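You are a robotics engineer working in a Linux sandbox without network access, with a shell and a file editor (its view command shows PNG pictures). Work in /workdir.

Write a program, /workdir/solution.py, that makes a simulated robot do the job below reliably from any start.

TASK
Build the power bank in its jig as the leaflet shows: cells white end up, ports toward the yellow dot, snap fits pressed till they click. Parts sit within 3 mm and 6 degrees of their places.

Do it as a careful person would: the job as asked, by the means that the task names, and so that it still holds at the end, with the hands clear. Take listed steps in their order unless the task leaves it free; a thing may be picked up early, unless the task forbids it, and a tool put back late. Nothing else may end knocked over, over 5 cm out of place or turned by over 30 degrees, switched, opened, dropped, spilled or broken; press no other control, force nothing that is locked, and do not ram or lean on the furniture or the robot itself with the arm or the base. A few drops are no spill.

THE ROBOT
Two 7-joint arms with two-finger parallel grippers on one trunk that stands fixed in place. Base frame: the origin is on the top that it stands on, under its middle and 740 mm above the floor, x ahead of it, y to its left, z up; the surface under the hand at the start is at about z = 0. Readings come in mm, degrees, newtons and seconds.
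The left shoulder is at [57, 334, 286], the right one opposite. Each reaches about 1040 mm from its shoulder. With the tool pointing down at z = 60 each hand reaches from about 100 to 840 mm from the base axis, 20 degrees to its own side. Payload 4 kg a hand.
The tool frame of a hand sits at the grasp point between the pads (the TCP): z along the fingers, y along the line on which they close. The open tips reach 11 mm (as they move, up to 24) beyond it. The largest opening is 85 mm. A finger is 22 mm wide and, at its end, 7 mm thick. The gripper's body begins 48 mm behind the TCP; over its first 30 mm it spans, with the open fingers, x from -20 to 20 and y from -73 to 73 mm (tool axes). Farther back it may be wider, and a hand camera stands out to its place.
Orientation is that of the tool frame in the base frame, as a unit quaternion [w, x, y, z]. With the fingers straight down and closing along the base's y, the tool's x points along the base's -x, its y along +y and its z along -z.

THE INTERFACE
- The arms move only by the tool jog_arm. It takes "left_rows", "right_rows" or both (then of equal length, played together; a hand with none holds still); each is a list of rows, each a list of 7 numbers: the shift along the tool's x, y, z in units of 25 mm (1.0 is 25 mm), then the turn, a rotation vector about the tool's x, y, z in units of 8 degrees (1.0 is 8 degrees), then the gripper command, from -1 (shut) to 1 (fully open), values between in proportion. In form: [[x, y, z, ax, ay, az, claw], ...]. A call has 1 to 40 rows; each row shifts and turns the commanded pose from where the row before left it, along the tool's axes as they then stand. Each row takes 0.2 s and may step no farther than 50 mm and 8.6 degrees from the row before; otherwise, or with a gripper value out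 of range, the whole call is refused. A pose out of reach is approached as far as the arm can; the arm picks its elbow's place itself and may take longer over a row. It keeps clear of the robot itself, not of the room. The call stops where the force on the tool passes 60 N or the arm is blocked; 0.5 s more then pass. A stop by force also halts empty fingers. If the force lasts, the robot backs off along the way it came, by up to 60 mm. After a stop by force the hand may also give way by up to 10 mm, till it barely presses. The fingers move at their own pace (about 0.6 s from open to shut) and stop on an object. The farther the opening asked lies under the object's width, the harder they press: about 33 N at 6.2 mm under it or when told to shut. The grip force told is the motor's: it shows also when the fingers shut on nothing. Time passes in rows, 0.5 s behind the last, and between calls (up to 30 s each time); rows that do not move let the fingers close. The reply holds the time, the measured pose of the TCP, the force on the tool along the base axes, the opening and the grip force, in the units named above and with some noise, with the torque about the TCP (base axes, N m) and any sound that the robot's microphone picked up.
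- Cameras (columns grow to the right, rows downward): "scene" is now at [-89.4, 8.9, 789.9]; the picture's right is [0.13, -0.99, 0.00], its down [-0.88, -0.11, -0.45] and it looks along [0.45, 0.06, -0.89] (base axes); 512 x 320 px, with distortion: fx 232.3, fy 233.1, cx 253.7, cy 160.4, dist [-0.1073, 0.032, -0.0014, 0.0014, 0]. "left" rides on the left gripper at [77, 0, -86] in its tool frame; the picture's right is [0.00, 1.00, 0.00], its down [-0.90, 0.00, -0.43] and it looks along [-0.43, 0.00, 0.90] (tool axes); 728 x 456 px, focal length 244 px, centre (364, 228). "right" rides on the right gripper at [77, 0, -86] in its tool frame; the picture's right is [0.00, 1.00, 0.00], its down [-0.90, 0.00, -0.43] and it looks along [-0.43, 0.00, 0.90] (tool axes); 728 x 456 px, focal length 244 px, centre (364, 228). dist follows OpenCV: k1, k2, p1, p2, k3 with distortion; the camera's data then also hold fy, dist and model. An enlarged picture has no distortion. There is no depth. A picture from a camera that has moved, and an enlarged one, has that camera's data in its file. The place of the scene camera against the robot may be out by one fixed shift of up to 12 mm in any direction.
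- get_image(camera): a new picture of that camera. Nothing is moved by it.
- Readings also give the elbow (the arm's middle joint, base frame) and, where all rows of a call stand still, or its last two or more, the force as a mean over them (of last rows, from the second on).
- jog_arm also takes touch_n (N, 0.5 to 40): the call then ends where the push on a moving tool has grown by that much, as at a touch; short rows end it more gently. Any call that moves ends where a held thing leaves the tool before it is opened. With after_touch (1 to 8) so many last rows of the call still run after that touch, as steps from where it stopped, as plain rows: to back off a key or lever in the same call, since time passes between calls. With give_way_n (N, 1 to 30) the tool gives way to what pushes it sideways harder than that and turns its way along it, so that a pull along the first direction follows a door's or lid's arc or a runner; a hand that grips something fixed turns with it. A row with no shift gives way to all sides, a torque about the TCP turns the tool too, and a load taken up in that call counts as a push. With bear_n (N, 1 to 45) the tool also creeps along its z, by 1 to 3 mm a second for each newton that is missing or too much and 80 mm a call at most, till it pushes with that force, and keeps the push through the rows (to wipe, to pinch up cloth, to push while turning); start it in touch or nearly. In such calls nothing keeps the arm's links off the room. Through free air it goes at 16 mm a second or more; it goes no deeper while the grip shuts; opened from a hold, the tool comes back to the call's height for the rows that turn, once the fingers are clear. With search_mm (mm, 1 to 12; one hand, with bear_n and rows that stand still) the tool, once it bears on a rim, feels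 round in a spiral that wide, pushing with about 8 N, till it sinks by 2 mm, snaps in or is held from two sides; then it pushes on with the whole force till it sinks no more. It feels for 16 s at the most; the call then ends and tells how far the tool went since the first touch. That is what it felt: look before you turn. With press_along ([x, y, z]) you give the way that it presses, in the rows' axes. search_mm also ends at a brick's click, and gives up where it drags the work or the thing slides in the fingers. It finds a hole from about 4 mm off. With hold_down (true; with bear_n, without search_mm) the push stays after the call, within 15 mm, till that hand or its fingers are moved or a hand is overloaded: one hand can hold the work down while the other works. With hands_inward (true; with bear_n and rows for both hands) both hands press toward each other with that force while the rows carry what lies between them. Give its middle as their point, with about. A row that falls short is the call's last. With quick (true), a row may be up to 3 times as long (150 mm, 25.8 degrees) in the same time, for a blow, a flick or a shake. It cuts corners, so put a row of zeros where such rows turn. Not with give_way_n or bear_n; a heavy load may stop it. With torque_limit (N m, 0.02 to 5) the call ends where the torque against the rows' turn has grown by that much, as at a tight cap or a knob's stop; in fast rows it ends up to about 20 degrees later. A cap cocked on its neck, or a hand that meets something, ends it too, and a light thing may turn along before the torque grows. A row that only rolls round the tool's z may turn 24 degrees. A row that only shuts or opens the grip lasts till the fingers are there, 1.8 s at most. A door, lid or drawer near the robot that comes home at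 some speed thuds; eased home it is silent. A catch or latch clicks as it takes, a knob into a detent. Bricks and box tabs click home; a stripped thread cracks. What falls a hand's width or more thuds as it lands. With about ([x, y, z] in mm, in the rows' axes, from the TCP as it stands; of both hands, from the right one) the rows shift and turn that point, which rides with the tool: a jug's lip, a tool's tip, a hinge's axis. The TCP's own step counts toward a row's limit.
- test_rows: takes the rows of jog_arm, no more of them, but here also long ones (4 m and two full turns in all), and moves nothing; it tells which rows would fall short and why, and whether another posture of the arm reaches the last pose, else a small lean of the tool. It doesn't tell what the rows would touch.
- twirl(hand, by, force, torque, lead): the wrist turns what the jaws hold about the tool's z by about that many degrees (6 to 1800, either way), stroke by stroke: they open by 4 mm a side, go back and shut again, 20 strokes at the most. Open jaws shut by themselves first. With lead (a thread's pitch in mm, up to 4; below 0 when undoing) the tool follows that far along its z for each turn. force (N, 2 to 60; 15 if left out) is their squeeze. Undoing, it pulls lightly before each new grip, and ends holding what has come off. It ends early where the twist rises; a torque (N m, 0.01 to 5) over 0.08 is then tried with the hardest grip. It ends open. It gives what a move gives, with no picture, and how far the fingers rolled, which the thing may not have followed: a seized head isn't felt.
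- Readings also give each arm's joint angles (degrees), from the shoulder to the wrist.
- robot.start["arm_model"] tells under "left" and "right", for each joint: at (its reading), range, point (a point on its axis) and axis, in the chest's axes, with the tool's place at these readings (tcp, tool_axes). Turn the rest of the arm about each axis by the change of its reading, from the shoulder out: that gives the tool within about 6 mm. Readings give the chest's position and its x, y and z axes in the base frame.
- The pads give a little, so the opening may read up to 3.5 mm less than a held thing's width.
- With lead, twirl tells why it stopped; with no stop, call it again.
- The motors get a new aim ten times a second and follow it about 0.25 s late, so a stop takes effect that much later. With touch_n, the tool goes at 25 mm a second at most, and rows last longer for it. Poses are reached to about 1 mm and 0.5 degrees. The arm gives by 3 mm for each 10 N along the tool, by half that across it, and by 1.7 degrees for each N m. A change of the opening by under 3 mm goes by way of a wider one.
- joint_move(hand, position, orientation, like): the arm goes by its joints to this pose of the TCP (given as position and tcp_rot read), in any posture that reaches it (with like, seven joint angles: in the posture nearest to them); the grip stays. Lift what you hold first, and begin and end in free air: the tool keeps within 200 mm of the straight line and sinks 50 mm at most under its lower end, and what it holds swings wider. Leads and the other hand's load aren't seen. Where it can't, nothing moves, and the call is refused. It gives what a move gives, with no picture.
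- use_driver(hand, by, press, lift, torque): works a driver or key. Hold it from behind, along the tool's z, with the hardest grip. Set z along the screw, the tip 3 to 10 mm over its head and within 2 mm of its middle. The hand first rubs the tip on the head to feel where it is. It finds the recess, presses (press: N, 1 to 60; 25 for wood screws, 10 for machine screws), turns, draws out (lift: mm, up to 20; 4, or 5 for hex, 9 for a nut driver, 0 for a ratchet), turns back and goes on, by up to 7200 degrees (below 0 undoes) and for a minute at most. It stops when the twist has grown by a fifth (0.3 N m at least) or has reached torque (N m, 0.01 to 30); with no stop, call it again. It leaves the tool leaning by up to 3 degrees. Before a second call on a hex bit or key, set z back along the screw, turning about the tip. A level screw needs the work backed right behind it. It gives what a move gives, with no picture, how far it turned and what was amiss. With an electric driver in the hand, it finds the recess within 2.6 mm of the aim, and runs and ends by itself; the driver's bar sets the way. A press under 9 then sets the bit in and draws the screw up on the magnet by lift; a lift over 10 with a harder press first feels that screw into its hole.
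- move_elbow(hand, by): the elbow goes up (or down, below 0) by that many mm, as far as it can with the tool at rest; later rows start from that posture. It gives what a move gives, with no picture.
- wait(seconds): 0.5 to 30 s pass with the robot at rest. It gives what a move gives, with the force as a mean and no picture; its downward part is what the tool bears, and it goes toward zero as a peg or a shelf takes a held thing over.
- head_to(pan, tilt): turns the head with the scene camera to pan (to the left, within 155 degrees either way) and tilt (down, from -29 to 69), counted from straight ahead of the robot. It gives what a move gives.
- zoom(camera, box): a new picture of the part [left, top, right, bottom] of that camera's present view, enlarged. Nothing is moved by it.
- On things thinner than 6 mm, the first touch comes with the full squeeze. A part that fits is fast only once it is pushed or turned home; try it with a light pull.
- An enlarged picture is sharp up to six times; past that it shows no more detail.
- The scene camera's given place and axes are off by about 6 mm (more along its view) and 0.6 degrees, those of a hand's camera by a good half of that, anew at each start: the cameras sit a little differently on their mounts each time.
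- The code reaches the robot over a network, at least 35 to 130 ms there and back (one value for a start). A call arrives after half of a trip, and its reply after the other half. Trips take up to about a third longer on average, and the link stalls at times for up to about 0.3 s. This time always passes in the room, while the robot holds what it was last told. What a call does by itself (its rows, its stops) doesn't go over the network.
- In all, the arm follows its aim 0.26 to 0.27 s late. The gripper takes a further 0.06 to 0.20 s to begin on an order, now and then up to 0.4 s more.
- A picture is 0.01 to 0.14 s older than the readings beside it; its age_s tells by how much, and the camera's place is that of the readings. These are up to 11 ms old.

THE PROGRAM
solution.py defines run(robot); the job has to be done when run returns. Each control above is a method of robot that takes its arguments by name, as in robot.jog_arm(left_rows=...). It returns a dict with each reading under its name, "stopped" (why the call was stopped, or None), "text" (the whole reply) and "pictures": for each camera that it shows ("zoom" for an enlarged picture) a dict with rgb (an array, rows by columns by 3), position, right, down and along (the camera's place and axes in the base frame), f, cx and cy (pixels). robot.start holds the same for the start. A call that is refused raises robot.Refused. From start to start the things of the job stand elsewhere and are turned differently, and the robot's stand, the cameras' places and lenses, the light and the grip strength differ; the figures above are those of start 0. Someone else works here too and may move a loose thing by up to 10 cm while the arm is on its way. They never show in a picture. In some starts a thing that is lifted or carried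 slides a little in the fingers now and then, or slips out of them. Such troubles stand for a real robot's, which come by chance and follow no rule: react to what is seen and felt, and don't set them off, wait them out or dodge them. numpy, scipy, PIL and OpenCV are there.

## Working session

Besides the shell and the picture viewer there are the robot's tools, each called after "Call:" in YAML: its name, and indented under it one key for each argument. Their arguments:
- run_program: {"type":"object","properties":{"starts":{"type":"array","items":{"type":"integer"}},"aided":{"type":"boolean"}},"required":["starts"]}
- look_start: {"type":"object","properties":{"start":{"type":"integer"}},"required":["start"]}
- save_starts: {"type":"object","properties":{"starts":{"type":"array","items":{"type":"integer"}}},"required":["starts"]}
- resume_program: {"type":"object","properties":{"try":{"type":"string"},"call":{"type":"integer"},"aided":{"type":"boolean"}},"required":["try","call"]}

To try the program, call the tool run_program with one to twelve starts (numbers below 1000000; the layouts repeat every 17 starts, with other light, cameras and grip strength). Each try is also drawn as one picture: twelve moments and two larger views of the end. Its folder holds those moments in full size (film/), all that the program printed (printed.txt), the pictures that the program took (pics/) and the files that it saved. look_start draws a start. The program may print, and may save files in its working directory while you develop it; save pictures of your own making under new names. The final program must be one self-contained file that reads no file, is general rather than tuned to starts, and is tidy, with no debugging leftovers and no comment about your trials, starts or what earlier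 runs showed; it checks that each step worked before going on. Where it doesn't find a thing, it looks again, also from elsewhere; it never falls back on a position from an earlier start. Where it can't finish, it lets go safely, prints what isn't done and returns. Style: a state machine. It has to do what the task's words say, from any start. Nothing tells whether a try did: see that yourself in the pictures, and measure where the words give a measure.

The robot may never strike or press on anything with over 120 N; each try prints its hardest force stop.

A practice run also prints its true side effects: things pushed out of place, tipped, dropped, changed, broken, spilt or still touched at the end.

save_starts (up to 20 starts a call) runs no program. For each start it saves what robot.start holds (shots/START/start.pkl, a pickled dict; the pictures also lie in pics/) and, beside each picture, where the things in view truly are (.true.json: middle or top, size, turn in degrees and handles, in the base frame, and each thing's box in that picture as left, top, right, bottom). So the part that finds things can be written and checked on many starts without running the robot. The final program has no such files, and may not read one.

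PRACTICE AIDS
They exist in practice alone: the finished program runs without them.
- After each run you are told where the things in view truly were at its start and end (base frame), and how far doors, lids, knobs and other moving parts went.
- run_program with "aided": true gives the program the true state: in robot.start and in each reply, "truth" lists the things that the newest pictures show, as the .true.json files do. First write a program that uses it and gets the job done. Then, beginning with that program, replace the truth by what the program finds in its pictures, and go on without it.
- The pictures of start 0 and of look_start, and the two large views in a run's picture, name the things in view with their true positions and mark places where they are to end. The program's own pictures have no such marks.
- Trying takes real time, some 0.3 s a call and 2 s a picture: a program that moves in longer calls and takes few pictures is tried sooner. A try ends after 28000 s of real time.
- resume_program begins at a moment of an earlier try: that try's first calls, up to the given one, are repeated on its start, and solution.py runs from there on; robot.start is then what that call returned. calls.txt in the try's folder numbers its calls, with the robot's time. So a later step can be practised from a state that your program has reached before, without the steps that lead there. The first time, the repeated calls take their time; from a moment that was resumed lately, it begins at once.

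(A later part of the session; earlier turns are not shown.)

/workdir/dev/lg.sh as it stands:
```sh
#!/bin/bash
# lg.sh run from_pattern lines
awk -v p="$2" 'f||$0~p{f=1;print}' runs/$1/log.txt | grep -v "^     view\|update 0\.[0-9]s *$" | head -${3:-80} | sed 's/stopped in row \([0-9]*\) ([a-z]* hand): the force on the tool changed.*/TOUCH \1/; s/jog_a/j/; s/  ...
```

```bash
cd /workdir; grep -n "^INSERT\|^PRESS\|HEARD\|goal\|press home\|bear_n\|touch_n': [23]\|truly off\|PRINT" runs/026_start89/log.txt | awk -F: '$1<630' | sed 's/stopped in row \([0-9]*\) ([a-z]* hand): the force on the tool changed.*/TOUCH \1/; s/  */ /g; s/ real=.*//; s/(.Q.*//' | cut -c1-150 | awk '/INSERT red/{f=1} f'; echo ....; dev/lg.sh 026_start89 "#647 1122" 400 150 | grep "HEARD\|bear_n\|PRINT\|truly" | head -24
```

```text
403:INSERT red cell holder@9 t=585
406: #300 592.9 l jog_a n=14 {'touch_n': 3} [380.9 -70.5 110.3] w 22.7 F [ 0. -0.8 -0.2] TOUCH 12
409:PRESS red cell holder@9 t=595
412: #305 599.4 l jog_a n=7 {'touch_n': 2} [380.6 -69.9 122.2] w 0.3 F [0.3 0.2 0.4] TOUCH 6
413: #306 601.3 l jog_a n=6 {'bear_n': 20, 'give_way_n': 1} [380.8 -70. 122.1] w 0.3 F [-1.9 0.7 19.6] 
416: #309 604.9 l jog_a n=7 {'touch_n': 2} [380.1 -70.3 122.1] w 0.3 F [ 0.5 -0.3 0.3] TOUCH 6
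417: #310 606.8 l jog_a n=6 {'bear_n': 28, 'give_way_n': 1} [380.4 -70.4 122. ] w 0.3 F [-1.5 1. 27.1] 
419: press home z 120.90 []
452: truly off [-1.39 -0.32 0.36] from grip [-1.37 -0.17 0.93] tilt 1
454: goal [380.11 -70.07 97.2 ] tool z 125.43
455:INSERT charge board@8 t=658
459: #341 665.1 r jog_a n=9 {'touch_n': 3} [380.2 -38.9 127.2] w 7.0 F [0.3 0.2 1. ] HEARD snap TOUCH 7
487: truly off [-0.43 -0.31 -0.2 ] from grip [-0.16 -0.16 -0.2 ] tilt 0
489: goal [ 380.05 -110.07 98.8 ] tool z 125.00
490:INSERT torch reflector@7 t=694
493: #366 698.5 r jog_a n=9 {'touch_n': 3} [ 380.3 -110.5 126.1] w 14.6 F [0.1 0.2 0.5] HEARD snap TOUCH 8
524: truly off [-0.43 -0.58 -0.48] from grip [-0.51 -0.27 0.4 ] tilt 0
526: goal [380.11 -70.07 19.2 ] tool z 99.08
527:INSERT sleeve@6 t=735
531: #394 749.5 r jog_a n=39 {'touch_n': 3} [380.2 -70.2 99.9] w 27.7 F [ 0.8 2. -2.7] HEARD snap TOUCH 39
563: truly off [ 0.19 -0.29 -0.34] from grip [ 0.19 -0.04 -0.21] tilt 1
565: goal [380.11 -70.07 108.1 ] tool z 136.54
566:INSERT top cap@5 t=783
570: #424 790.2 r jog_a n=9 {'touch_n': 3} [380.1 -69.3 139. ] w 27.5 F [ 1.1 0.3 -0.5] TOUCH 5
571: #425 792.2 r jog_a n=7 {'bear_n': 7, 'give_way_n': 1} [380.6 -68.9 138.7] w 27.5 F [0.3 1.1 5.6] 
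575:PRESS top cap@5 t=796
578: #431 799.7 r jog_a n=7 {'touch_n': 2} [380.5 -63.8 144.6] w 0.0 F [ 0.8 -1. 0.9] HEARD snap TOUCH 5
579: #432 801.5 r jog_a n=6 {'bear_n': 24, 'give_way_n': 1} [380.8 -63.6 144.3] w 0.0 F [-0.5 0.4 22.9] HEARD pop 
582: #435 805.0 r jog_a n=7 {'touch_n': 2} [380.3 -63.6 144.4] w 0.0 F [0.2 0.3 0.2] TOUCH 4
583: #436 806.8 r jog_a n=6 {'bear_n': 32, 'give_way_n': 1} [380.8 -63.5 144.3] w 0.0 F [-1.3 -1.1 30.1] 
586: #439 810.9 r jog_a n=7 {'touch_n': 2} [ 380.9 -120.5 144.5] w 0.0 F [ 0.4 -0.9 -0.1] TOUCH 5
587: #440 812.9 r jog_a n=6 {'bear_n': 32, 'give_way_n': 1} [ 381. -122. 142.9] w 0.0 F [-0.3 -1. 22.8] HEARD snap 
589: press home z 141.90 ['snap', 'pop', 'snap']
625: truly off [-1.28 -0.03 0.9 ] from grip [-1.02 0.29 0.9 ] tilt 0
627: goal [ 380.05 -110.07 113.9 ] tool z 143.30
628:INSERT torch lens@4 t=854
....
 #649 1126.8 r j n=10 {'bear_n': 7} [379.7 -46. 147.8] w 9.2 F [-0.6 3.8 5.9] 
 #651 1138.3 r j n=6 {'bear_n': 8, 'search_mm': 3} [375.9 -48.1 149.3] w 9.2 F [1.3 1. 0.7] HEARD pop, pop stopped in row 6 (right hand): it sank and 
 PRINT INSERT: the dust stopper stops 6.7 mm short of its seat
 #653 1140.7 r j n=4 {'t': 8} [376.6 -48.4 165.2] w 9.2 F [ 0.3 0.1 -0.3] HEARD snap 
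 truly off [-0. -0.01 0.29] from grip [-0.02 0.04 0.29] tilt 1
 #664 1153.7 r j n=9 {'bear_n': 7} [380.2 -45.1 147.6] w 9.2 F [0.2 2.5 6.2] 
 #666 1165.7 r j n=6 {'bear_n': 8, 'search_mm': 3} [377.1 -47.9 149.1] w 9.2 F [ 0.8 2.7 -0.1] stopped in row 6 (right hand): it sank and bears again,
 PRINT INSERT: the dust stopper stops 6.7 mm short of its seat
 truly off [-0.13 0.08 0.1 ] from grip [ 0.28 0.17 -0.1 ] tilt 0
 #711 1230.7 r j n=11 {'t': 3} [380.3 -49.4 147.9] w 8.9 F [-0.2 0.7 1.5] HEARD snap TOUCH 7
 #712 1233.0 r j n=8 {'bear_n': 7} [380.2 -49.8 147.5] w 8.9 F [0.6 1.1 6.5] 
 #714 1242.4 r j n=6 {'bear_n': 8, 'search_mm': 3} [380.4 -45.4 146.7] w 8.9 F [-0.5 -1.7 1.9] HEARD pop stopped in row 6 (right hand): it sank and be
 PRINT INSERT: the dust stopper stops 3.1 mm short of its seat
 #716 1244.7 r j n=4 {'t': 8} [381.3 -45.1 162.3] w 8.9 F [-0.4 -1.4 -1.4] HEARD snap 
 #718 1247.1 r joint n=0 [328.9 -94.6 180.2] w 9.0 F [0.1 0. 0.3] HEARD pop, pop, thud ('Q', [43, 17, 0, 112, 2, 53, 46])
 truly off [-0.78 -0.44 -0.84] from grip [-0.94 -0.42 -0.84] tilt 3
 PRINT INSERT: the dust stopper does not meet its seat
 truly off [-0.6 0.32 0.35] from grip [-0.6 0.35 0.35] tilt 3
 PRINT INSERT: the dust stopper does not meet its seat
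 truly off [ 0.01 -0.03 0.22] from grip [-0.01 0.02 0.22] tilt 3
 PRINT INSERT: the dust stopper does not meet its seat
 truly off [ 0.4 -0.12 -0.3 ] from grip [ 0.39 -0.02 -0.3 ] tilt 3
 PRINT INSERT: the dust stopper does not meet its seat
 truly off [-0.47 0.17 -0.06] from grip [-0.39 0.28 -0.06] tilt 2
```

```bash
cd /workdir; grep -n "^INSERT\|^PRESS\|^INSP\|HEARD\|goal\|press home\|bear_n\|touch_n': [234]\|truly off\|PRINT\|held case" runs/026_start91/log.txt | sed 's/stopped in row \([0-9]*\) ([a-z]* hand): the force on the tool changed.*/TOUCH \1/; s/  */ /g; s/ real=.*//; s/(.Q.*//' | cut -c1-150 | head -130
```

```text
93: #62 167.7 r jog_a n=16 {'touch_n': 2} [ 465.8 -198.8 28.1] w 8.9 F [-0.3 -0.4 -0.1] TOUCH 15
121: truly off [-0.74 0.16 -0.3 ] from grip [-0.34 0.14 0.3 ] tilt 0
122: held case 9 bottom cap moved [ 0.41 -0.02 0.6 ] [ 0. -0.14 0.01] support 0.92 n 251 8.4s
123: goal [379.89 -69.94 12. ] tool z 38.00
124:INSERT bottom cap@17 t=205
127: #86 211.0 r jog_a n=3 {'touch_n': 4} [379.8 -70.2 45.7] w 27.6 F [ 0.1 -0.1 0.1] 
128: #87 213.1 r jog_a n=10 {'touch_n': 3} [379.9 -70. 38.8] w 27.6 F [0.6 0.8 0.1] TOUCH 8
131:PRESS bottom cap@17 t=215
134: #92 219.2 r jog_a n=7 {'touch_n': 2} [379.8 -69.5 47.1] w 0.0 F [ 0.4 -0.5 0.5] TOUCH 5
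135: #93 221.0 r jog_a n=6 {'bear_n': 24, 'give_way_n': 1} [380.1 -68.9 45.6] w 0.0 F [-2.3 -1.2 23.3] HEARD snap 
137: press home z 45.80 ['snap']
163: truly off [-0.53 0.02 0.3 ] from grip [-0.36 0.13 0.05] tilt 0
164: held case 12 black cell holder moved [ 0.16 0.1 -0.41] [-0. -0.3 0.03] support 0.82 n 382 12.5s
165: goal [379.89 -69.94 22.2 ] tool z 49.03
166:INSERT black cell holder@16 t=252
169: #117 260.9 r jog_a n=5 {'touch_n': 4} [379.2 -99.7 55.5] w 22.8 F [-0.7 1. 0. ] 
170: #118 263.0 r jog_a n=9 {'touch_n': 3} [380.1 -99.2 49.6] w 22.8 F [ 0.7 0.4 -0.6] HEARD snap TOUCH 7
198: truly off [-0.54 -0.1 0.79] from grip [-0.25 -0.13 1.4 ] tilt 0
199: held case 15 cell moved [ 0.32 -0.04 0.61] [-0. -0.3 0. ] support 0.97 n 120 3.6s
200: goal [ 379.94 -120.94 27. ] tool z 80.41
201:INSERT cell@15 t=303
204: #143 310.7 r jog_a n=14 {'touch_n': 4} [ 379.7 -121.6 104. ] w 17.9 F [ 0.4 -0.5 -0.1] 
205: #144 315.4 r jog_a n=21 {'touch_n': 3} [ 380.2 -120.7 80.7] w 17.9 F [-0.3 0.3 0.2] TOUCH 20
208:INSPECT cell@15 t=318
234: truly off [-0.59 0.11 0.44] from grip [-0.4 0.13 0.2 ] tilt 0
235: held case 18 cell moved [ 0.22 0.01 -0.23] [-0. -0.34 -0. ] support 0.97 n 119 3.1s
236: goal [ 379.92 -100.54 27. ] tool z 80.36
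237:INSERT cell@14 t=352
240: #170 358.9 r jog_a n=14 {'touch_n': 4} [379.3 -99.9 101.9] w 17.9 F [-0.9 -0.5 -0.2] 
242: #172 364.6 r jog_a n=21 {'touch_n': 3} [ 379.8 -100. 80.8] w 17.9 F [0.4 0.4 0.6] TOUCH 20
245:INSPECT cell@14 t=368
272: truly off [-0.98 -0.08 0.38] from grip [-0.32 -0.04 0.3 ] tilt 0
273: held case 21 cell moved [ 0.68 0.05 -0.08] [-0. -0.23 0. ] support 0.98 n 127 5.5s
274: goal [379.9 -80.14 27. ] tool z 80.11
275:INSERT cell@13 t=401
278: #199 408.9 r jog_a n=14 {'touch_n': 4} [379.3 -80.9 101.9] w 18.5 F [ 0.2 0.4 -1.3] 
280: #201 414.4 r jog_a n=21 {'touch_n': 3} [380.3 -80. 80.4] w 18.5 F [-0.4 -1. 0.8] TOUCH 20
283:INSPECT cell@13 t=417
317: truly off [-1.06 -0.09 -0.43] from grip [-1.08 0.08 -0.5 ] tilt 0
318: held case 24 cell moved [-0.02 0.17 -0.07] [ 0. -0.08 -0. ] support 0.99 n 130 1.5s
319: goal [379.88 -59.74 27. ] tool z 80.63
320:INSERT cell@12 t=465
323: #235 471.9 l jog_a n=14 {'touch_n': 4} [379.5 -58.6 102.2] w 18.5 F [-0.3 0.7 -0.5] 
325: #237 477.4 l jog_a n=21 {'touch_n': 3} [380.3 -60. 80.9] w 18.5 F [-0.2 0.3 0.5] TOUCH 20
328:INSPECT cell@12 t=480
359: truly off [-3. -0.4 3.38] from grip [-1.65 0.21 21.7 ] tilt 4
360: held case 27 cell moved [ 1.27 0.61 18.34] [ 0. 1.09 -0. ] support 0.88 n 152 2.9s
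361: goal [379.86 -39.34 27. ] tool z 98.46
362:INSERT cell@11 t=514
365: #268 521.5 l jog_a n=10 {'touch_n': 4} [380.7 -38.8 120.9] w 18.0 F [ 0.2 -0.2 0. ] 
367: #270 526.1 l jog_a n=34 {'touch_n': 3} [380.3 -37.2 104.8] w 18.0 F [ 0.9 -1.1 -2. ] TOUCH 15
368: #271 528.6 l jog_a n=9 {'bear_n': 7, 'give_way_n': 1} [380.3 -38.8 102.7] w 18.0 F [-1.6 1.3 8.1] 
370: PRINT INSERT: the cell stops 4.3 mm short of its seat
377: truly off [-3.22 -0.65 3.45] from grip [-2.5 -0.76 3.49] tilt 5
378: held case 28 cell moved [-0.06 -0.11 0.13] [0. 2. 0.] support 0.85 n 150 2.6s
379: goal [379.86 -39.34 27. ] tool z 98.57
380:INSERT cell@11 t=536
383: #282 543.4 l jog_a n=14 {'touch_n': 4} [380.7 -38.7 122.6] w 18.0 F [ 0.2 -0.8 -0.9] 
385: #284 545.7 l jog_a n=34 {'touch_n': 3} [380.1 -39.1 120. ] w 18.0 F [ 0.2 -0.3 0.8] TOUCH 4
386: #285 549.2 l jog_a n=14 {'bear_n': 7, 'give_way_n': 1} [380.2 -38.9 102.7] w 18.0 F [ 0.3 -2.2 5.3] 
388: #287 559.6 l jog_a n=6 {'bear_n': 8, 'search_mm': 3} [378.4 -37.1 102. ] w 18.0 F [ 0.7 -1. 1. ] HEARD pop stopped in row 6 (left hand): it sank 
390: PRINT INSERT: the cell stops 3.5 mm short of its seat
397: truly off [-9.19 -0.67 2.33] from grip [-10.06 -0.92 2.59] tilt 18
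398: truly off [12.33 -0.73 11.15] from grip [11.46 -0.97 11.41] tilt 24
399: held case 29 cell moved [-0.27 -0.24 0.19] [-0. -1.54 -0. ] support 0.66 n 148 2.0s
400: goal [379.86 -39.34 27. ] tool z 98.77
401:INSERT cell@11 t=567
403: #297 573.5 l jog_a n=14 {'touch_n': 4} [380.3 -36.9 128.7] w 18.0 F [-0.4 2.3 0.6] TOUCH 14
404: PRINT INSERT: the cell stops 29.9 mm short of its seat
413: #305 591.8 l jog_a n=20 {'touch_n': 2} [538.6 276.1 75.5] w 18.0 F [ 0.2 0. -0.3] TOUCH 16
427: PRINT The cell is not where it was seen.
458: truly off [-0.72 -0.5 0.16] from grip [-0.44 -0.38 2.8 ] tilt 0
459: held case 35 cell moved [0.29 0.12 2.63] [ 0. -0.2 -0. ] support 0.99 n 127 3.3s
460: goal [379.86 -39.34 27. ] tool z 83.43
461:INSERT cell@11 t=636
463: #340 642.2 l jog_a n=14 {'touch_n': 4} [380.9 -39.8 106.1] w 18.0 F [-0.2 0.7 0.6] 
465: #342 648.5 l jog_a n=23 {'touch_n': 3} [380.4 -40.2 78.3] w 18.0 F [-0.2 -1.3 0.9] TOUCH 23
468:INSPECT cell@11 t=651
503: truly off [-0.96 0. -0.56] from grip [-1.83 0.12 -0.12] tilt 0
504: held case 39 cell moved [-0.86 0.11 0.41] [ 0. -0.24 -0. ] support 1.00 n 130 3.7s
505: goal [379.86 -39.34 27. ] tool z 81.24
506:INSERT cell@11 t=690
509: #379 698.1 l jog_a n=14 {'touch_n': 4} [379.8 -33. 104.3] w 17.9 F [ 0.2 -0.1 -0.6] 
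510: #380 702.9 l jog_a n=21 {'touch_n': 3} [379.9 -33.5 77.6] w 17.9 F [ 0.7 -2.1 0.3] 
511: PRINT INSERT: the cell does not meet its seat
518: truly off [-0.37 -0.18 -0.47] from grip [-0.54 -0.16 -0.24] tilt 0
519: held case 40 cell moved [-0.19 0.02 0.24] [-0. 0.09 0. ] support 0.99 n 130 2.7s
520: goal [379.86 -39.34 27. ] tool z 81.48
521:INSERT cell@11 t=709
524: #390 717.0 l jog_a n=14 {'touch_n': 4} [379.5 -33. 104.9] w 17.9 F [ 0.2 0.5 -0.6] 
525: #391 721.9 l jog_a n=21 {'touch_n': 3} [379.9 -33.5 77.6] w 17.9 F [ 1. -0.5 -0.2] 
526: PRINT INSERT: the cell does not meet its seat
533: truly off [-0.64 0.03 -0.23] from grip [-0.67 0.02 -0.17] tilt 0
534: held case 41 cell moved [-0.03 -0.01 0.06] [ 0. 0.06 -0. ] support 1.00 n 130 2.4s
535: goal [379.86 -39.34 27. ] tool z 81.54
536:INSERT cell@11 t=728
539: #401 735.2 l jog_a n=14 {'touch_n': 4} [380.4 -32.5 104.5] w 17.9 F [ 0.4 0.3 -0.6] 
540: #402 740.5 l jog_a n=21 {'touch_n': 3} [379.9 -33.5 77.2] w 17.9 F [ 0.3 -0.5 0.2] TOUCH 21
543:INSPECT cell@11 t=743
577: truly off [-0.34 -0.38 -0.1 ] from grip [-0.1 -0.21 -0.54] tilt 0
578: held case 45 cell moved [ 0.26 0.18 -0.41] [-0. -0.23 -0. ] support 0.99 n 121 3.1s
579: goal [379.86 -39.34 27. ] tool z 81.01
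580:INSERT cell@11 t=791
583: #438 797.9 l jog_a n=14 {'touch_n': 4} [379.6 -31.8 104.4] w 17.9 F [1.2 0.5 0.5] 
585: #440 803.9 l jog_a n=21 {'touch_n': 3} [380.5 -33.1 78.2] w 17.9 F [ 1.4 -0.5 -0.1] TOUCH 21
588:INSPECT cell@11 t=807
622: truly off [-0.89 -0.25 0.49] from grip [-0.83 -0.14 0.84] tilt 0
623: held case 49 cell moved [0.07 0.11 0.35] [ 0. -0.05 0. ] support 1.00 n 132 3.3s
624: goal [379.86 -39.34 27. ] tool z 80.90
625:INSERT cell@11 t=856
627: #475 863.4 l jog_a n=14 {'touch_n': 4} [379.6 -32.4 103.2] w 18.5 F [ 0.4 -0.4 -0.9] 
628: #476 868.2 l jog_a n=21 {'touch_n': 3} [380.2 -32.5 78.2] w 18.5 F [ 0.1 -1.1 1.3] 
629: PRINT INSERT: the cell does not meet its seat
636: truly off [-0.13 0.44 -0.4 ] from grip [-0.19 0.45 -0.32] tilt 0
637: held case 50 cell moved [-0.05 0.01 0.08] [-0. 0.02 -0. ] support 1.00 n 132 2.5s
638: goal [379.86 -39.34 27. ] tool z 80.98
639:INSERT cell@11 t=875
641: #485 881.4 l jog_a n=14 {'touch_n': 4} [379.8 -32.5 103.2] w 18.5 F [ 0.5 -0.3 -0.3] 
642: #486 886.5 l jog_a n=21 {'touch_n': 3} [380. -33.3 77.2] w 18.5 F [ 0.2 -2.6 0.4] TOUCH 21
645:INSPECT cell@11 t=889
681: truly off [ 0.21 -0.5 -0.39] from grip [ 0.75 -0.4 -1.5 ] tilt 0
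682: held case 54 cell moved [ 0.53 0.1 -1.1 ] [-0. 0.05 0. ] support 1.00 n 129 2.0s
683: goal [379.86 -39.34 27. ] tool z 79.00
684:INSERT cell@11 t=933
687: #524 940.8 l jog_a n=14 {'touch_n': 4} [379.9 -31.2 102.8] w 18.0 F [-0.4 -0.5 0. ] 
688: #525 945.6 l jog_a n=21 {'touch_n': 3} [379.9 -31.2 75.9] w 18.0 F [ 0. -0.3 -1. ] 
689: PRINT INSERT: the cell does not meet its seat
696: truly off [-0.54 -0.22 -0.4 ] from grip [-0.29 -0.2 -0.79] tilt 0
697: held case 55 cell moved [ 0.26 0.02 -0.42] [-0. -0.2 0. ] support 0.98 n 128 3.0s
698: goal [379.86 -39.34 27. ] tool z 78.57
```

```bash
cd /workdir; ls runs | tr '\n' ' '; echo; for r in runs/02[3-6]_*; do [ -f $r/log.txt ] || continue; echo "== $r"; awk '/^(INSERT|PRESS) top cap/{f=1} /^ADVANCE top cap/{f=0} /goal/{g=$0} /^INSERT top cap/{print g} f' $r/log.txt | grep "goal\|HEARD\|bear_n\|touch_n': [23]\|press home\|PRINT" | sed 's/stopped in row \([0-9]*\) ([a-z]* hand): the force on the tool changed.*/T/; s/  */ /g; s/(.Q.*//; s/#[0-9]* [0-9.]* . jog_a n=[0-9]* //; s/, .give_way_n.: 1//; s/touch_n/t/; s/ w [0-9.]* / /; s/goal \[.*\] tool/goal/' | tr '\n' '|' | cut -c1-700; echo; done 2>&1 | head -120
```

```text
002_start1 003_start0 004_start0 005_start0 006_start0 007_start0 008_start0 009_start0 010_start0 011_start0 012_start17 012_start2 013_start18 013_start20 013_start21 013_start22 013_start23 013_start24 013_start26 013_start27 014_start25 014_start28 014_start29 014_start30 014_start31 014_start32 014_start33 015_start23 016_start23 017_start23 018_start34 018_start43 019_start0 019_start35 019_start36 019_start37 019_start38 019_start39 019_start40 019_start41 021_start42 021_start44 021_start45 021_start46 021_start47 021_start48 021_start49 021_start50 023_start51 023_start52 023_start53 023_start54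 023_start55 023_start56 023_start61 023_start62 024_start52 025_start68 025_start69 025_start70 025_start71 025_start75 025_start77 025_start78 025_start80 026_start87 026_start88 026_start89 026_start90 026_start91 026_start95 
== runs/023_start51

== runs/023_start52

== runs/023_start53
 goal z 137.53| {'t': 3} [329.6 80.5 138.5] F [0.1 0.1 0.7] T| {'t': 2} [329.7 85.7 143.4] F [ 0.3 -0.2 0.5] T| {'bear_n': 24} [329.9 86.3 142.2] F [ 0.5 -1.6 22.3] HEARD snap | press home z 141.90 ['snap']|

== runs/023_start54

== runs/023_start55

== runs/023_start56

== runs/023_start61

== runs/023_start62

== runs/025_start68
 goal z 135.34| {'t': 3} [380.2 30.1 136.6] F [-0.3 0.9 0.6] T| {'t': 2} [379.8 36.2 143.4] F [-0.8 0.4 0. ] HEARD snap T| {'bear_n': 24} [380. 36.4 143.3] F [-1. 0.2 23.4] | press home z 141.90 ['snap']|

== runs/025_start69
 goal z 136.48| {'t': 3} [380.3 30.2 137.3] F [ 0.7 -0.2 0.5] T| {'t': 2} [380.3 36. 143.4] F [ 0. -0.2 0. ] T| {'bear_n': 24} [380.2 35.3 142.2] F [-1. 0.6 24.3] HEARD snap | press home z 141.90 ['snap']|

== runs/025_start70

== runs/025_start71
 goal z 136.02| {'t': 3} [380.9 130.1 138.5] F [-1.6 0.4 -0.8] T| {'bear_n': 7} [380.3 130.1 137. ] F [-1. 0.9 6. ] | {'t': 2} [380.3 135.6 143.2] F [-0.5 -0.5 0. ] HEARD snap T| {'bear_n': 24} [380. 136. 143.1] F [ 0.1 0.6 23.3] | press home z 141.90 ['snap']|

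== runs/025_start75
 goal z 135.01| {'t': 3} [379.9 -70.1 136.3] F [-0.8 -0.6 0.6] T| {'t': 2} [380.2 -63.8 143.4] F [-0.1 0.8 0.8] HEARD snap T| {'bear_n': 24} [380.1 -63.7 143.3] F [-1.3 -1.3 23.1] | press home z 141.90 ['snap']|

== runs/025_start77
 goal z 136.45| {'t': 3} [380. 229.5 137.7] F [-0.2 0.2 1.5] T| {'t': 2} [380.4 235.7 143.4] F [ 0.4 -0.6 1.4] T| {'bear_n': 24} [380.6 236.6 142. ] F [-0.5 -2. 23.5] HEARD snap | press home z 141.90 ['snap']|

== runs/025_start78
 goal z 136.32| {'t': 3} [ 380.1 -170.5 137.6] F [-0.1 0.3 0.6] T| {'t': 2} [ 380.1 -164.2 143.2] F [-0.2 -1.1 1.2] HEARD snap T| {'bear_n': 24} [ 380.1 -163.9 143.1] F [-0.6 -0.7 22.8] | press home z 141.90 ['snap']|

== runs/025_start80
 goal z 136.94| {'t': 3} [280. 29.3 138. ] F [-0.2 0. 1. ] T| {'t': 2} [280.6 36.7 143.5] F [0.1 0.4 1.3] HEARD snap T| {'bear_n': 24} [280.5 37.3 143.4] F [ 0.7 -1.6 24.1] | press home z 141.90 ['snap']|

== runs/026_start87
 goal z 136.28| {'t': 3} [329.5 80.9 137.2] F [-0.3 0.5 1. ] T| [329.5 80.8 137.2] F [ 0.8 0.5 -0.7] HEARD snap |

== runs/026_start88
 goal z 136.81| {'t': 3} [380.3 130.4 138. ] F [-0.1 0.1 0.1] T| {'t': 2} [380. 135.1 143.5] F [ 0.2 -0.1 0.2] HEARD snap T| {'bear_n': 24} [380.1 135.3 143.4] F [-0.2 0.3 23. ] | press home z 141.90 ['snap']|

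== runs/026_start89
 goal z 136.54| {'t': 3} [380.1 -69.3 139. ] F [ 1.1 0.3 -0.5] T| {'bear_n': 7} [380.6 -68.9 138.7] F [0.3 1.1 5.6] | {'t': 2} [380.5 -63.8 144.6] F [ 0.8 -1. 0.9] HEARD snap T| {'bear_n': 24} [380.8 -63.6 144.3] F [-0.5 0.4 22.9] HEARD pop | {'t': 2} [380.3 -63.6 144.4] F [0.2 0.3 0.2] T| {'bear_n': 32} [380.8 -63.5 144.3] F [-1.3 -1.1 30.1] | {'t': 2} [ 380.9 -120.5 144.5] F [ 0.4 -0.9 -0.1] T| {'bear_n': 32} [ 381. -122. 142.9] F [-0.3 -1. 22.8] HEARD snap | press home z 141.90 ['snap', 'pop', 'snap']|

== runs/026_start90
 goal z 136.38| {'t': 3} [379.5 59.9 137.8] F [ 0.6 -1.3 1.2] T| {'t': 2} [379.6 35.8 143.3] F [0.3 0.2 0.1] T| {'bear_n': 24} [380.3 36.6 142.1] F [-1.2 -1.3 23.9] HEARD snap | press home z 141.90 ['snap']|

== runs/026_start91

== runs/026_start95
```

```bash
cd /workdir; grep -H "PRINT INSERT\|HEARD.*pop" runs/0{19,21,23,24,25,26}_*/log.txt | grep -v "does not meet" | sed 's/stopped in row.*//; s/  */ /g; s/runs.//; s/.log.txt//; s/(.Q.*//' | cut -c1-170; cat /tmp/moved.txt | grep -v "ok.*tr [0-9]* $" | cut -c1-170; wc -l /tmp/moved.txt /tmp/fallen.txt
```

```text
019_start35: PRINT INSERT: the cell stops 14.5 mm short of its seat
019_start35: #219 366.6 l jog_a n=4 [380.8 48.8 135.7] w 18.0 F [-0.3 -0.5 -0.6] HEARD pop 
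019_start35: #355 583.4 l jog_a n=5 [383.5 78.3 127.7] w 18.0 F [ 0.6 -0.5 22. ] HEARD pop 
019_start35: PRINT INSERT: the left arm fell short by 12 mm and 1 degrees
019_start35: PRINT INSERT: the left arm fell short by 13 mm and 1 degrees
019_start38: #389 633.1 r jog_a n=6 {'bear_n': 24, 'give_way_n': 1} [ 380.8 -120. 142.7] w 0.2 F [-1.2 0. 23.3] HEARD pop 
019_start38: #418 676.0 r jog_a n=6 {'bear_n': 40, 'give_way_n': 1} [381.3 -19. 142.2] w 0.2 F [-1.5 -1. 39. ] HEARD pop 
019_start38: #631 979.1 r jog_a n=3 [417.7 -66.7 207.2] w 35.8 F [-0.4 -0.4 0.6] HEARD pop 
019_start39: #446 712.9 r jog_a n=3 [434.9 83. 74.9] w 27.8 F [0.5 1.1 1.1] HEARD pop, pop 
019_start39: #450 725.5 r jog_a n=12 [457.7 36.9 120.5] w 27.8 F [ 0.3 0.5 -0.7] HEARD pop ('E', [307.0, -126.0, 557.0], [40.0, 50.0, 6.0, 67.0, -13.0, 76.0, -32.0])
019_start39: PRINT INSERT: the torch lens stops 6.2 mm short of its seat
019_start40: PRINT INSERT: the sleeve stops 52.7 mm short of its seat
019_start40: PRINT INSERT: the sleeve stops 11.2 mm short of its seat
019_start40: PRINT INSERT: the sleeve stops 33.1 mm short of its seat
021_start49: PRINT INSERT: the bottom cap stops 3.0 mm short of its seat
021_start50: PRINT INSERT: the bottom cap stops 5.6 mm short of its seat
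021_start50: PRINT INSERT: the bottom cap stops 5.3 mm short of its seat
021_start50: PRINT INSERT: the bottom cap stops 20.2 mm short of its seat
021_start50: PRINT INSERT: the bottom cap stops 20.1 mm short of its seat
021_start50: PRINT INSERT: the bottom cap stops 6.1 mm short of its seat
021_start50: PRINT INSERT: the bottom cap stops 2.8 mm short of its seat
021_start50: PRINT INSERT: the bottom cap stops 3.0 mm short of its seat
021_start50: PRINT INSERT: the bottom cap stops 2.6 mm short of its seat
025_start69: PRINT INSERT: the cell stops 17.4 mm short of its seat
025_start70: PRINT INSERT: the cell stops 6.9 mm short of its seat
025_start70: #290 542.2 l jog_a n=6 {'bear_n': 8, 'search_mm': 3} [331. 141.3 85.5] w 18.5 F [0.3 0.9 1.1] HEARD pop 
026_start87: PRINT INSERT: the cell stops 6.9 mm short of its seat
026_start87: #775 1262.9 l jog_a n=2 [331.1 121. 146.1] w 18.0 F [-0.3 -0.9 -0.4] HEARD pop 
026_start88: #547 898.9 l jog_a n=2 [379.7 91.6 144.1] w 24.9 F [ 0. -0.6 -0.5] HEARD pop 
026_start89: #432 801.5 r jog_a n=6 {'bear_n': 24, 'give_way_n': 1} [380.8 -63.6 144.3] w 0.0 F [-0.5 0.4 22.9] HEARD pop 
026_start89: PRINT INSERT: the torch lens stops 4.1 mm short of its seat
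026_start89: #488 892.5 l jog_a n=6 {'bear_n': 8, 'search_mm': 3} [ 380.1 -114.9 145.1] w 16.1 F [0.3 3.2 7.7] HEARD pop 
026_start89: #499 907.0 l jog_a n=6 {'bear_n': 20, 'give_way_n': 1} [ 380.9 -111. 147. ] w 0.0 F [-1.2 1.5 17.8] HEARD pop, snap 
026_start89: PRINT INSERT: the dust stopper stops 9.6 mm short of its seat
026_start89: PRINT INSERT: the dust stopper stops 5.0 mm short of its seat
026_start89: #651 1138.3 r jog_a n=6 {'bear_n': 8, 'search_mm': 3} [375.9 -48.1 149.3] w 9.2 F [1.3 1. 0.7] HEARD pop, pop 
026_start89: PRINT INSERT: the dust stopper stops 6.7 mm short of its seat
026_start89: PRINT INSERT: the dust stopper stops 6.7 mm short of its seat
026_start89: #714 1242.4 r jog_a n=6 {'bear_n': 8, 'search_mm': 3} [380.4 -45.4 146.7] w 8.9 F [-0.5 -1.7 1.9] HEARD pop 
026_start89: PRINT INSERT: the dust stopper stops 3.1 mm short of its seat
026_start89: #718 1247.1 r joint n=0 [328.9 -94.6 180.2] w 9.0 F [0.1 0. 0.3] HEARD pop, pop, thud 
026_start91: PRINT INSERT: the cell stops 4.3 mm short of its seat
026_start91: #287 559.6 l jog_a n=6 {'bear_n': 8, 'search_mm': 3} [378.4 -37.1 102. ] w 18.0 F [ 0.7 -1. 1. ] HEARD pop 
026_start91: PRINT INSERT: the cell stops 3.5 mm short of its seat
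026_start91: PRINT INSERT: the cell stops 29.9 mm short of its seat
026_start91: PRINT INSERT: stopped (left hand): the held thing left the tool; the commanded pose is now the measured one
17 ok cell [ 201. -216.   33.] yaw 171 tilt 0 t=32 cpu=4 ex 1 det 0 ho 0 se 0 tr 0 ['arms']
22 ok cell [ 122. -144.   33.] yaw -65 tilt 0 t=33 cpu=4 ex 1 det 0 ho 0 se 0 tr 0 ['pole']
33 ok cell [  89. -216.   33.] yaw 77 tilt 0 t=51 cpu=6 ex 1 det 0 ho 0 se 0 tr 0 ['arms', 'pole']
46 ok cell [ 216. -336.   33.] yaw 118 tilt 0 t=40 cpu=6 ex 1 det 0 ho 0 se 0 tr 0 ['arms']
57 ok cell [ 178. -219.   33.] yaw -110 tilt 0 t=30 cpu=5 ex 1 det 0 ho 0 se 0 tr 0 ['arms']
64 ok bottom cap [629. 534.   7.] yaw -175 tilt 0 t=101 cpu=57 ex 5 det 1 ho 0 se 0 tr 0 ['hand-part']
66 ok bottom cap [ 93. -30.   7.] yaw -72 tilt 0 t=35 cpu=6 ex 1 det 0 ho 0 se 0 tr 0 ['arms']
67 ok button [ 255. -264.    4.] yaw -13 tilt 0 t=30 cpu=3 ex 1 det 0 ho 0 se 0 tr 0 ['arms']
69 ok cell [ 286. -312.   33.] yaw 20 tilt 0 t=37 cpu=4 ex 1 det 0 ho 0 se 0 tr 0 ['arms']
71 ok dust stopper [72. 99.  7.] yaw 101 tilt 0 t=46 cpu=4 ex 1 det 0 ho 0 se 0 tr 0 ['pole']
78 ok torch reflector [ 243. -320.    5.] yaw -148 tilt 0 t=30 cpu=4 ex 1 det 0 ho 0 se 0 tr 0 ['arms']
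93 ok dust stopper [304. -60.   7.] yaw -104 tilt 0 t=31 cpu=5 ex 1 det 0 ho 0 se 0 tr 0 ['arms']
102 ok dust stopper [ 198. -205.    7.] yaw -80 tilt 0 t=34 cpu=4 ex 1 det 0 ho 0 se 0 tr 0 ['arms']
120 ok cell [ 212. -265.   33.] yaw 159 tilt 0 t=34 cpu=4 ex 1 det 0 ho 0 se 0 tr 0 ['arms']
121 ok bottom cap [183. 257.   7.] yaw 32 tilt 0 t=36 cpu=7 ex 1 det 0 ho 0 se 0 tr 0 ['arms']
131 ok charge board [ 245. -385.    6.] yaw 83 tilt 0 t=38 cpu=3 ex 1 det 0 ho 0 se 0 tr 0 ['arms']
132 ok torch lens [77. 22.  4.] yaw -95 tilt 0 t=60 cpu=19 ex 2 det 1 ho 0 se 0 tr 0 ['arms', 'pole']
178 ok torch reflector [ 69. 149.   6.] yaw 58 tilt 0 t=32 cpu=3 ex 1 det 0 ho 0 se 0 tr 0 ['pole']
182 ok torch reflector [  18. -225.    6.] yaw -27 tilt 0 t=40 cpu=5 ex 1 det 0 ho 0 se 0 tr 0 ['pole']
187 ok button [ 290. -338.    4.] yaw -79 tilt 0 t=39 cpu=3 ex 1 det 0 ho 0 se 0 tr 0 ['arms']
189 ok dust stopper [ 83. 120.   7.] yaw -93 tilt 0 t=31 cpu=4 ex 1 det 0 ho 0 se 0 tr 0 ['pole']
198 ok torch lens [ 213. -330.    4.] yaw 62 tilt 0 t=31 cpu=4 ex 1 det 0 ho 0 se 0 tr 0 ['arms']
  188 /tmp/moved.txt
   51 /tmp/fallen.txt
  239 totalgrep: runs/024_*/log.txt: No such file or directory
```

```bash
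cd /workdir; dev/lg.sh 026_start95 "^CARRY top cap" 400 200 | grep -v "joint n=0\|j n=1 " | head -120
```

```text
CARRY top cap@5 t=795
 PRINT CARRY: stopped (right hand): the held thing left the tool; the commanded pose is now the measured one
 #441 799.1 r j n=2 [ 371.3 -531.5 61.8] w 36.7 F [ 0.2 0.1 -0.6] 
 #442 800.5 r j n=4 [ 370.1 -532.2 101.5] w 36.7 F [ 0.3 -0.1 -0.7] 
SEARCH top cap@5 t=800
 + top cap [ 330.9 -532.4 5. ] yaw -93.0 s 0.92 TRUE [331.0, -532.0, 5.0] yaw 87.0 tilt 180 
CHOOSE top cap@5 t=813
 grasp right top cap [ 330.9 -532.4 5. ] yaw -93.0 s 0.92 tool [ 330.88 -532.4 27.8 ] yaw 87 lean -0 open 40 w 27.9 detours 0 cost 9
EXAMINE top cap@5 t=826
 update 1.1s 
 #453 829.9 r j n=3 [ 331.6 -532. 72.8] w 39.9 F [-0.8 1.5 -0.5] 
 measure case 47 top cap [ 330.9 -532.4 5. ] yaw -93.0 s 0.92 -> top cap [ 330.7 -532. 5. ] yaw -92.9 tilt 180.0 lvl 0.0 s 0.87 12.1s TRUE [331.0, -532.0, 5.0] yaw 87.0 tilt 180
CHOOSE top cap@5 t=831
 #456 841.1 r j n=2 [ 329.8 -533.5 125.9] w 39.9 F [-0.3 -0.2 -0.4] 
 grasp right top cap [ 330.7 -532. 5. ] yaw -92.9 tilt 180.0 lvl 0.0 s 0.87 tool [ 329.15 -561.98 24.5 ] yaw 87 lean -0 open 40 w 27.9 detours 3 cost 622
EXAMINE top cap@5 t=843
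 update 1.0s 
 #462 846.6 r j n=3 [ 328.7 -561.2 74. ] w 39.9 F [-0.7 0.7 -0.2] 
 measure case 49 top cap [ 330.7 -532. 5. ] yaw -92.9 tilt 180.0 lvl 0.0 s 0.87 -> top cap [ 330.8 -532. 5. ] yaw -93.0 tilt 180.0 lvl 0.0 s 0.89 12.4s TRUE [331.0, -532.0, 5.0] yaw 87.0 tilt 180
CHOOSE top cap@5 t=848
 grasp right top cap [ 330.8 -532. 5. ] yaw -93.0 tilt 180.0 lvl 0.0 s 0.89 tool [ 329.26 -562.01 24.5 ] yaw 87 lean -0 open 40 w 27.9 detours 3 cost 581
TAKE top cap@5 t=848
 #466 859.3 r j n=2 [ 331.1 -562.6 40.9] w 39.9 F [ 0.3 -1. -0.1] 
 #468 862.1 r j n=6 {'t': 5} [ 328.6 -561.8 24.5] w 39.9 F [ 0.2 0.5 -0.5] 
 #469 863.3 r j n=2 [ 329. -561.8 24.6] w 27.8 F [-0.3 1. -0.2] 
 #470 864.5 r j n=3 {'t': 8} [ 329.2 -563. 39.2] w 27.8 F [-1.4 -1.1 0. ] 
CARRY top cap@5 t=864
HAND_OVER top cap@5 t=864
 truly off [ 0.52 -0.34 -0.63] from grip [ 0.1 -0.02 -0.21] tilt 90
 held case 50 top cap moved [-0.4 0.29 0.57] [ 0. -0.29 -0.06] support 0.89 n 235 2.9s
 truly off [-0.32 -0.1 -0.84] from grip [-0.33 0.02 -0.91] tilt 91
 held case 51 top cap moved [-0. 0.2 -0.02] [ 0. -0.09 0.14] support 0.90 n 233 4.1s
 truly off [ 0.13 0.07 -0.5 ] from grip [ 0.14 0.01 -0.52] tilt 91
 held case 52 top cap moved [ 0. -0.05 -0.1 ] [0. 0.17 0.03] support 0.85 n 234 2.5s
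 truly off [ 0.03 -0.24 -0.66] from grip [-0.02 -0.29 -0.48] tilt 90
 held case 53 top cap moved [-0.04 -0.12 0.22] [ 0. -0.08 -0.14] support 0.92 n 235 3.1s
 truly off [ 0.32 -0.33 -0.28] from grip [ 0.32 -0.25 -0.43] tilt 90
 held case 54 top cap moved [ 0.01 0.15 -0.14] [ 0. -0.01 0.13] support 0.85 n 234 2.5s
 truly off [-0.02 0.14 -2.01] from grip [ 0.01 -0.03 -0.32] tilt 89
 held case 55 top cap moved [-0.06 -0.19 1.02] [ 0. 1.28 -0.05] support 0.92 n 239 2.4s
 truly off [-0.41 -0.67 -1.02] from grip [-0.45 -0.52 -2.27] tilt 89
 held case 56 top cap moved [ 0.05 0.2 -0.71] [-0. -1.02 0.09] support 0.91 n 234 2.7s
 truly off [-0.09 -0.27 -2.28] from grip [-0.2 -0.37 -1.04] tilt 90
 held case 57 top cap moved [-0.17 -0.08 0.88] [0. 0.7 0.04] support 0.94 n 239 2.7s
DETOUR top cap@5 t=986
 PRINT DETOUR: stopped (right hand): the held thing left the tool; the commanded pose is now the measured one
 #548 1004.9 r j n=2 [459.9 -51.4 144.6] w 37.0 F [-0.5 0.3 0.2] 
 #549 1006.4 r j n=4 [458.4 -52.3 184.6] w 37.0 F [ 0.2 -0.3 0.2] 
SEARCH top cap@5 t=1006
 update 3.3s 
 + top cap [455.3 26.6 5. ] yaw 85.5 s 0.57 TRUE [456.0, 28.0, 27.0] yaw -94.0 tilt 180 
CHOOSE top cap@5 t=1014
 grasp right top cap [455.3 26.6 5. ] yaw 85.5 s 0.57 tool [455.33 26.6 27.8 ] yaw -95 lean -0 open 40 w 27.9 detours 0 cost 1215
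EXAMINE top cap@5 t=1024
 update 3.4s 
 + top cap [458.8 28.6 5. ] yaw 85.5 s 0.77 TRUE [456.0, 28.0, 27.0] yaw -94.0 tilt 180 
 - top cap [455.3 26.6 5. ] yaw 85.5 s 0.57
 #561 1028.3 r j n=3 [456.4 25.8 72.9] w 40.1 F [-0.8 0.2 -0.7] 
 measure case 60 top cap [458.8 28.6 5. ] yaw 85.5 s 0.77 -> top cap [459. 29.4 10.3] yaw 85.8 tilt 10.1 lvl 0.0 s 0.61 5.8s TRUE [456.0, 28.0, 27.0] yaw -94.0 tilt 180
 measure case 61 cell rack [461.5 54. 11. ] yaw 90.0 s 0.98 -> cell rack [459.1 56.1 11. ] yaw 89.9 s 0.52 1.6s 
CHOOSE top cap@5 t=1029
 #564 1038.7 r j n=2 [454.8 27. 125.6] w 40.1 F [-0.2 -0.1 0.3] 
 grasp right top cap [459. 29.4 10.3] yaw 85.8 tilt 10.1 lvl 0.0 s 0.80 tool [462.3 70.26 53.81] yaw -94 lean 10 open 40 w 27.9 detours 0 cost 115
EXAMINE top cap@5 t=1041
 update 2.8s 
 #570 1045.2 r j n=3 [462.9 61.8 96.6] w 40.1 F [-0.3 0.3 0.4] 
 measure case 63 top cap [459. 29.4 10.3] yaw 85.8 tilt 10.1 lvl 0.0 s 0.80 -> top cap [455.5 28.6 21.7] yaw 85.6 tilt 2.5 lvl 14.0 s 0.58 9.0s TRUE [456.0, 28.0, 27.0] yaw -94.0 tilt 180
 measure case 64 cell rack [461.5 54. 11. ] yaw 90.0 s 0.98 -> cell rack [462.9 70.1 34.2] yaw 90.1 tilt 1.6 lvl 21.0 s 0.61 1.9s 
CHOOSE top cap@5 t=1046
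SEARCH top cap@5 t=1046
CHOOSE top cap@5 t=1062
SEARCH top cap@5 t=1062
CHOOSE top cap@5 t=1070
SEARCH top cap@5 t=1070
 update 1.0s 
CHOOSE top cap@5 t=1083
SEARCH top cap@5 t=1083
CHOOSE top cap@5 t=1100
SEARCH top cap@5 t=1100
CHOOSE top cap@5 t=1109
SEARCH top cap@5 t=1109
 update 1.1s 
CHOOSE top cap@5 t=1118
SEARCH top cap@5 t=1118
CHOOSE top cap@5 t=1126
SEARCH top cap@5 t=1126
 update 1.7s 
CHOOSE top cap@5 t=1146
SEARCH top cap@5 t=1146
CHOOSE top cap@5 t=1168
SEARCH top cap@5 t=1168
CHOOSE top cap@5 t=1178
SEARCH top cap@5 t=1178
CHOOSE top cap@5 t=1185
SEARCH top cap@5 t=1185
CHOOSE top cap@5 t=1210
SEARCH top cap@5 t=1210
CHOOSE top cap@5 t=1221
SEARCH top cap@5 t=1221
 update 2.0s 
 + dust stopper [ 209.6 -189.8 7. ] yaw 108.0 s 0.80 
 - dust stopper [ 210.8 -189.8 7. ] yaw 116.0 s 0.70
CHOOSE top cap@5 t=1230
SEARCH top cap@5 t=1230
CHOOSE top cap@5 t=1240
SEARCH top cap@5 t=1240
 update 1.4s 
CHOOSE top cap@5 t=1250
SEARCH top cap@5 t=1250
CHOOSE top cap@5 t=1259
SEARCH top cap@5 t=1259
CHOOSE top cap@5 t=1269
SEARCH top cap@5 t=1269
CHOOSE top cap@5 t=1290
SEARCH top cap@5 t=1290
CHOOSE top cap@5 t=1297
SEARCH top cap@5 t=1297
 update 1.3s 
CHOOSE top cap@5 t=1303
SEARCH top cap@5 t=1303
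```

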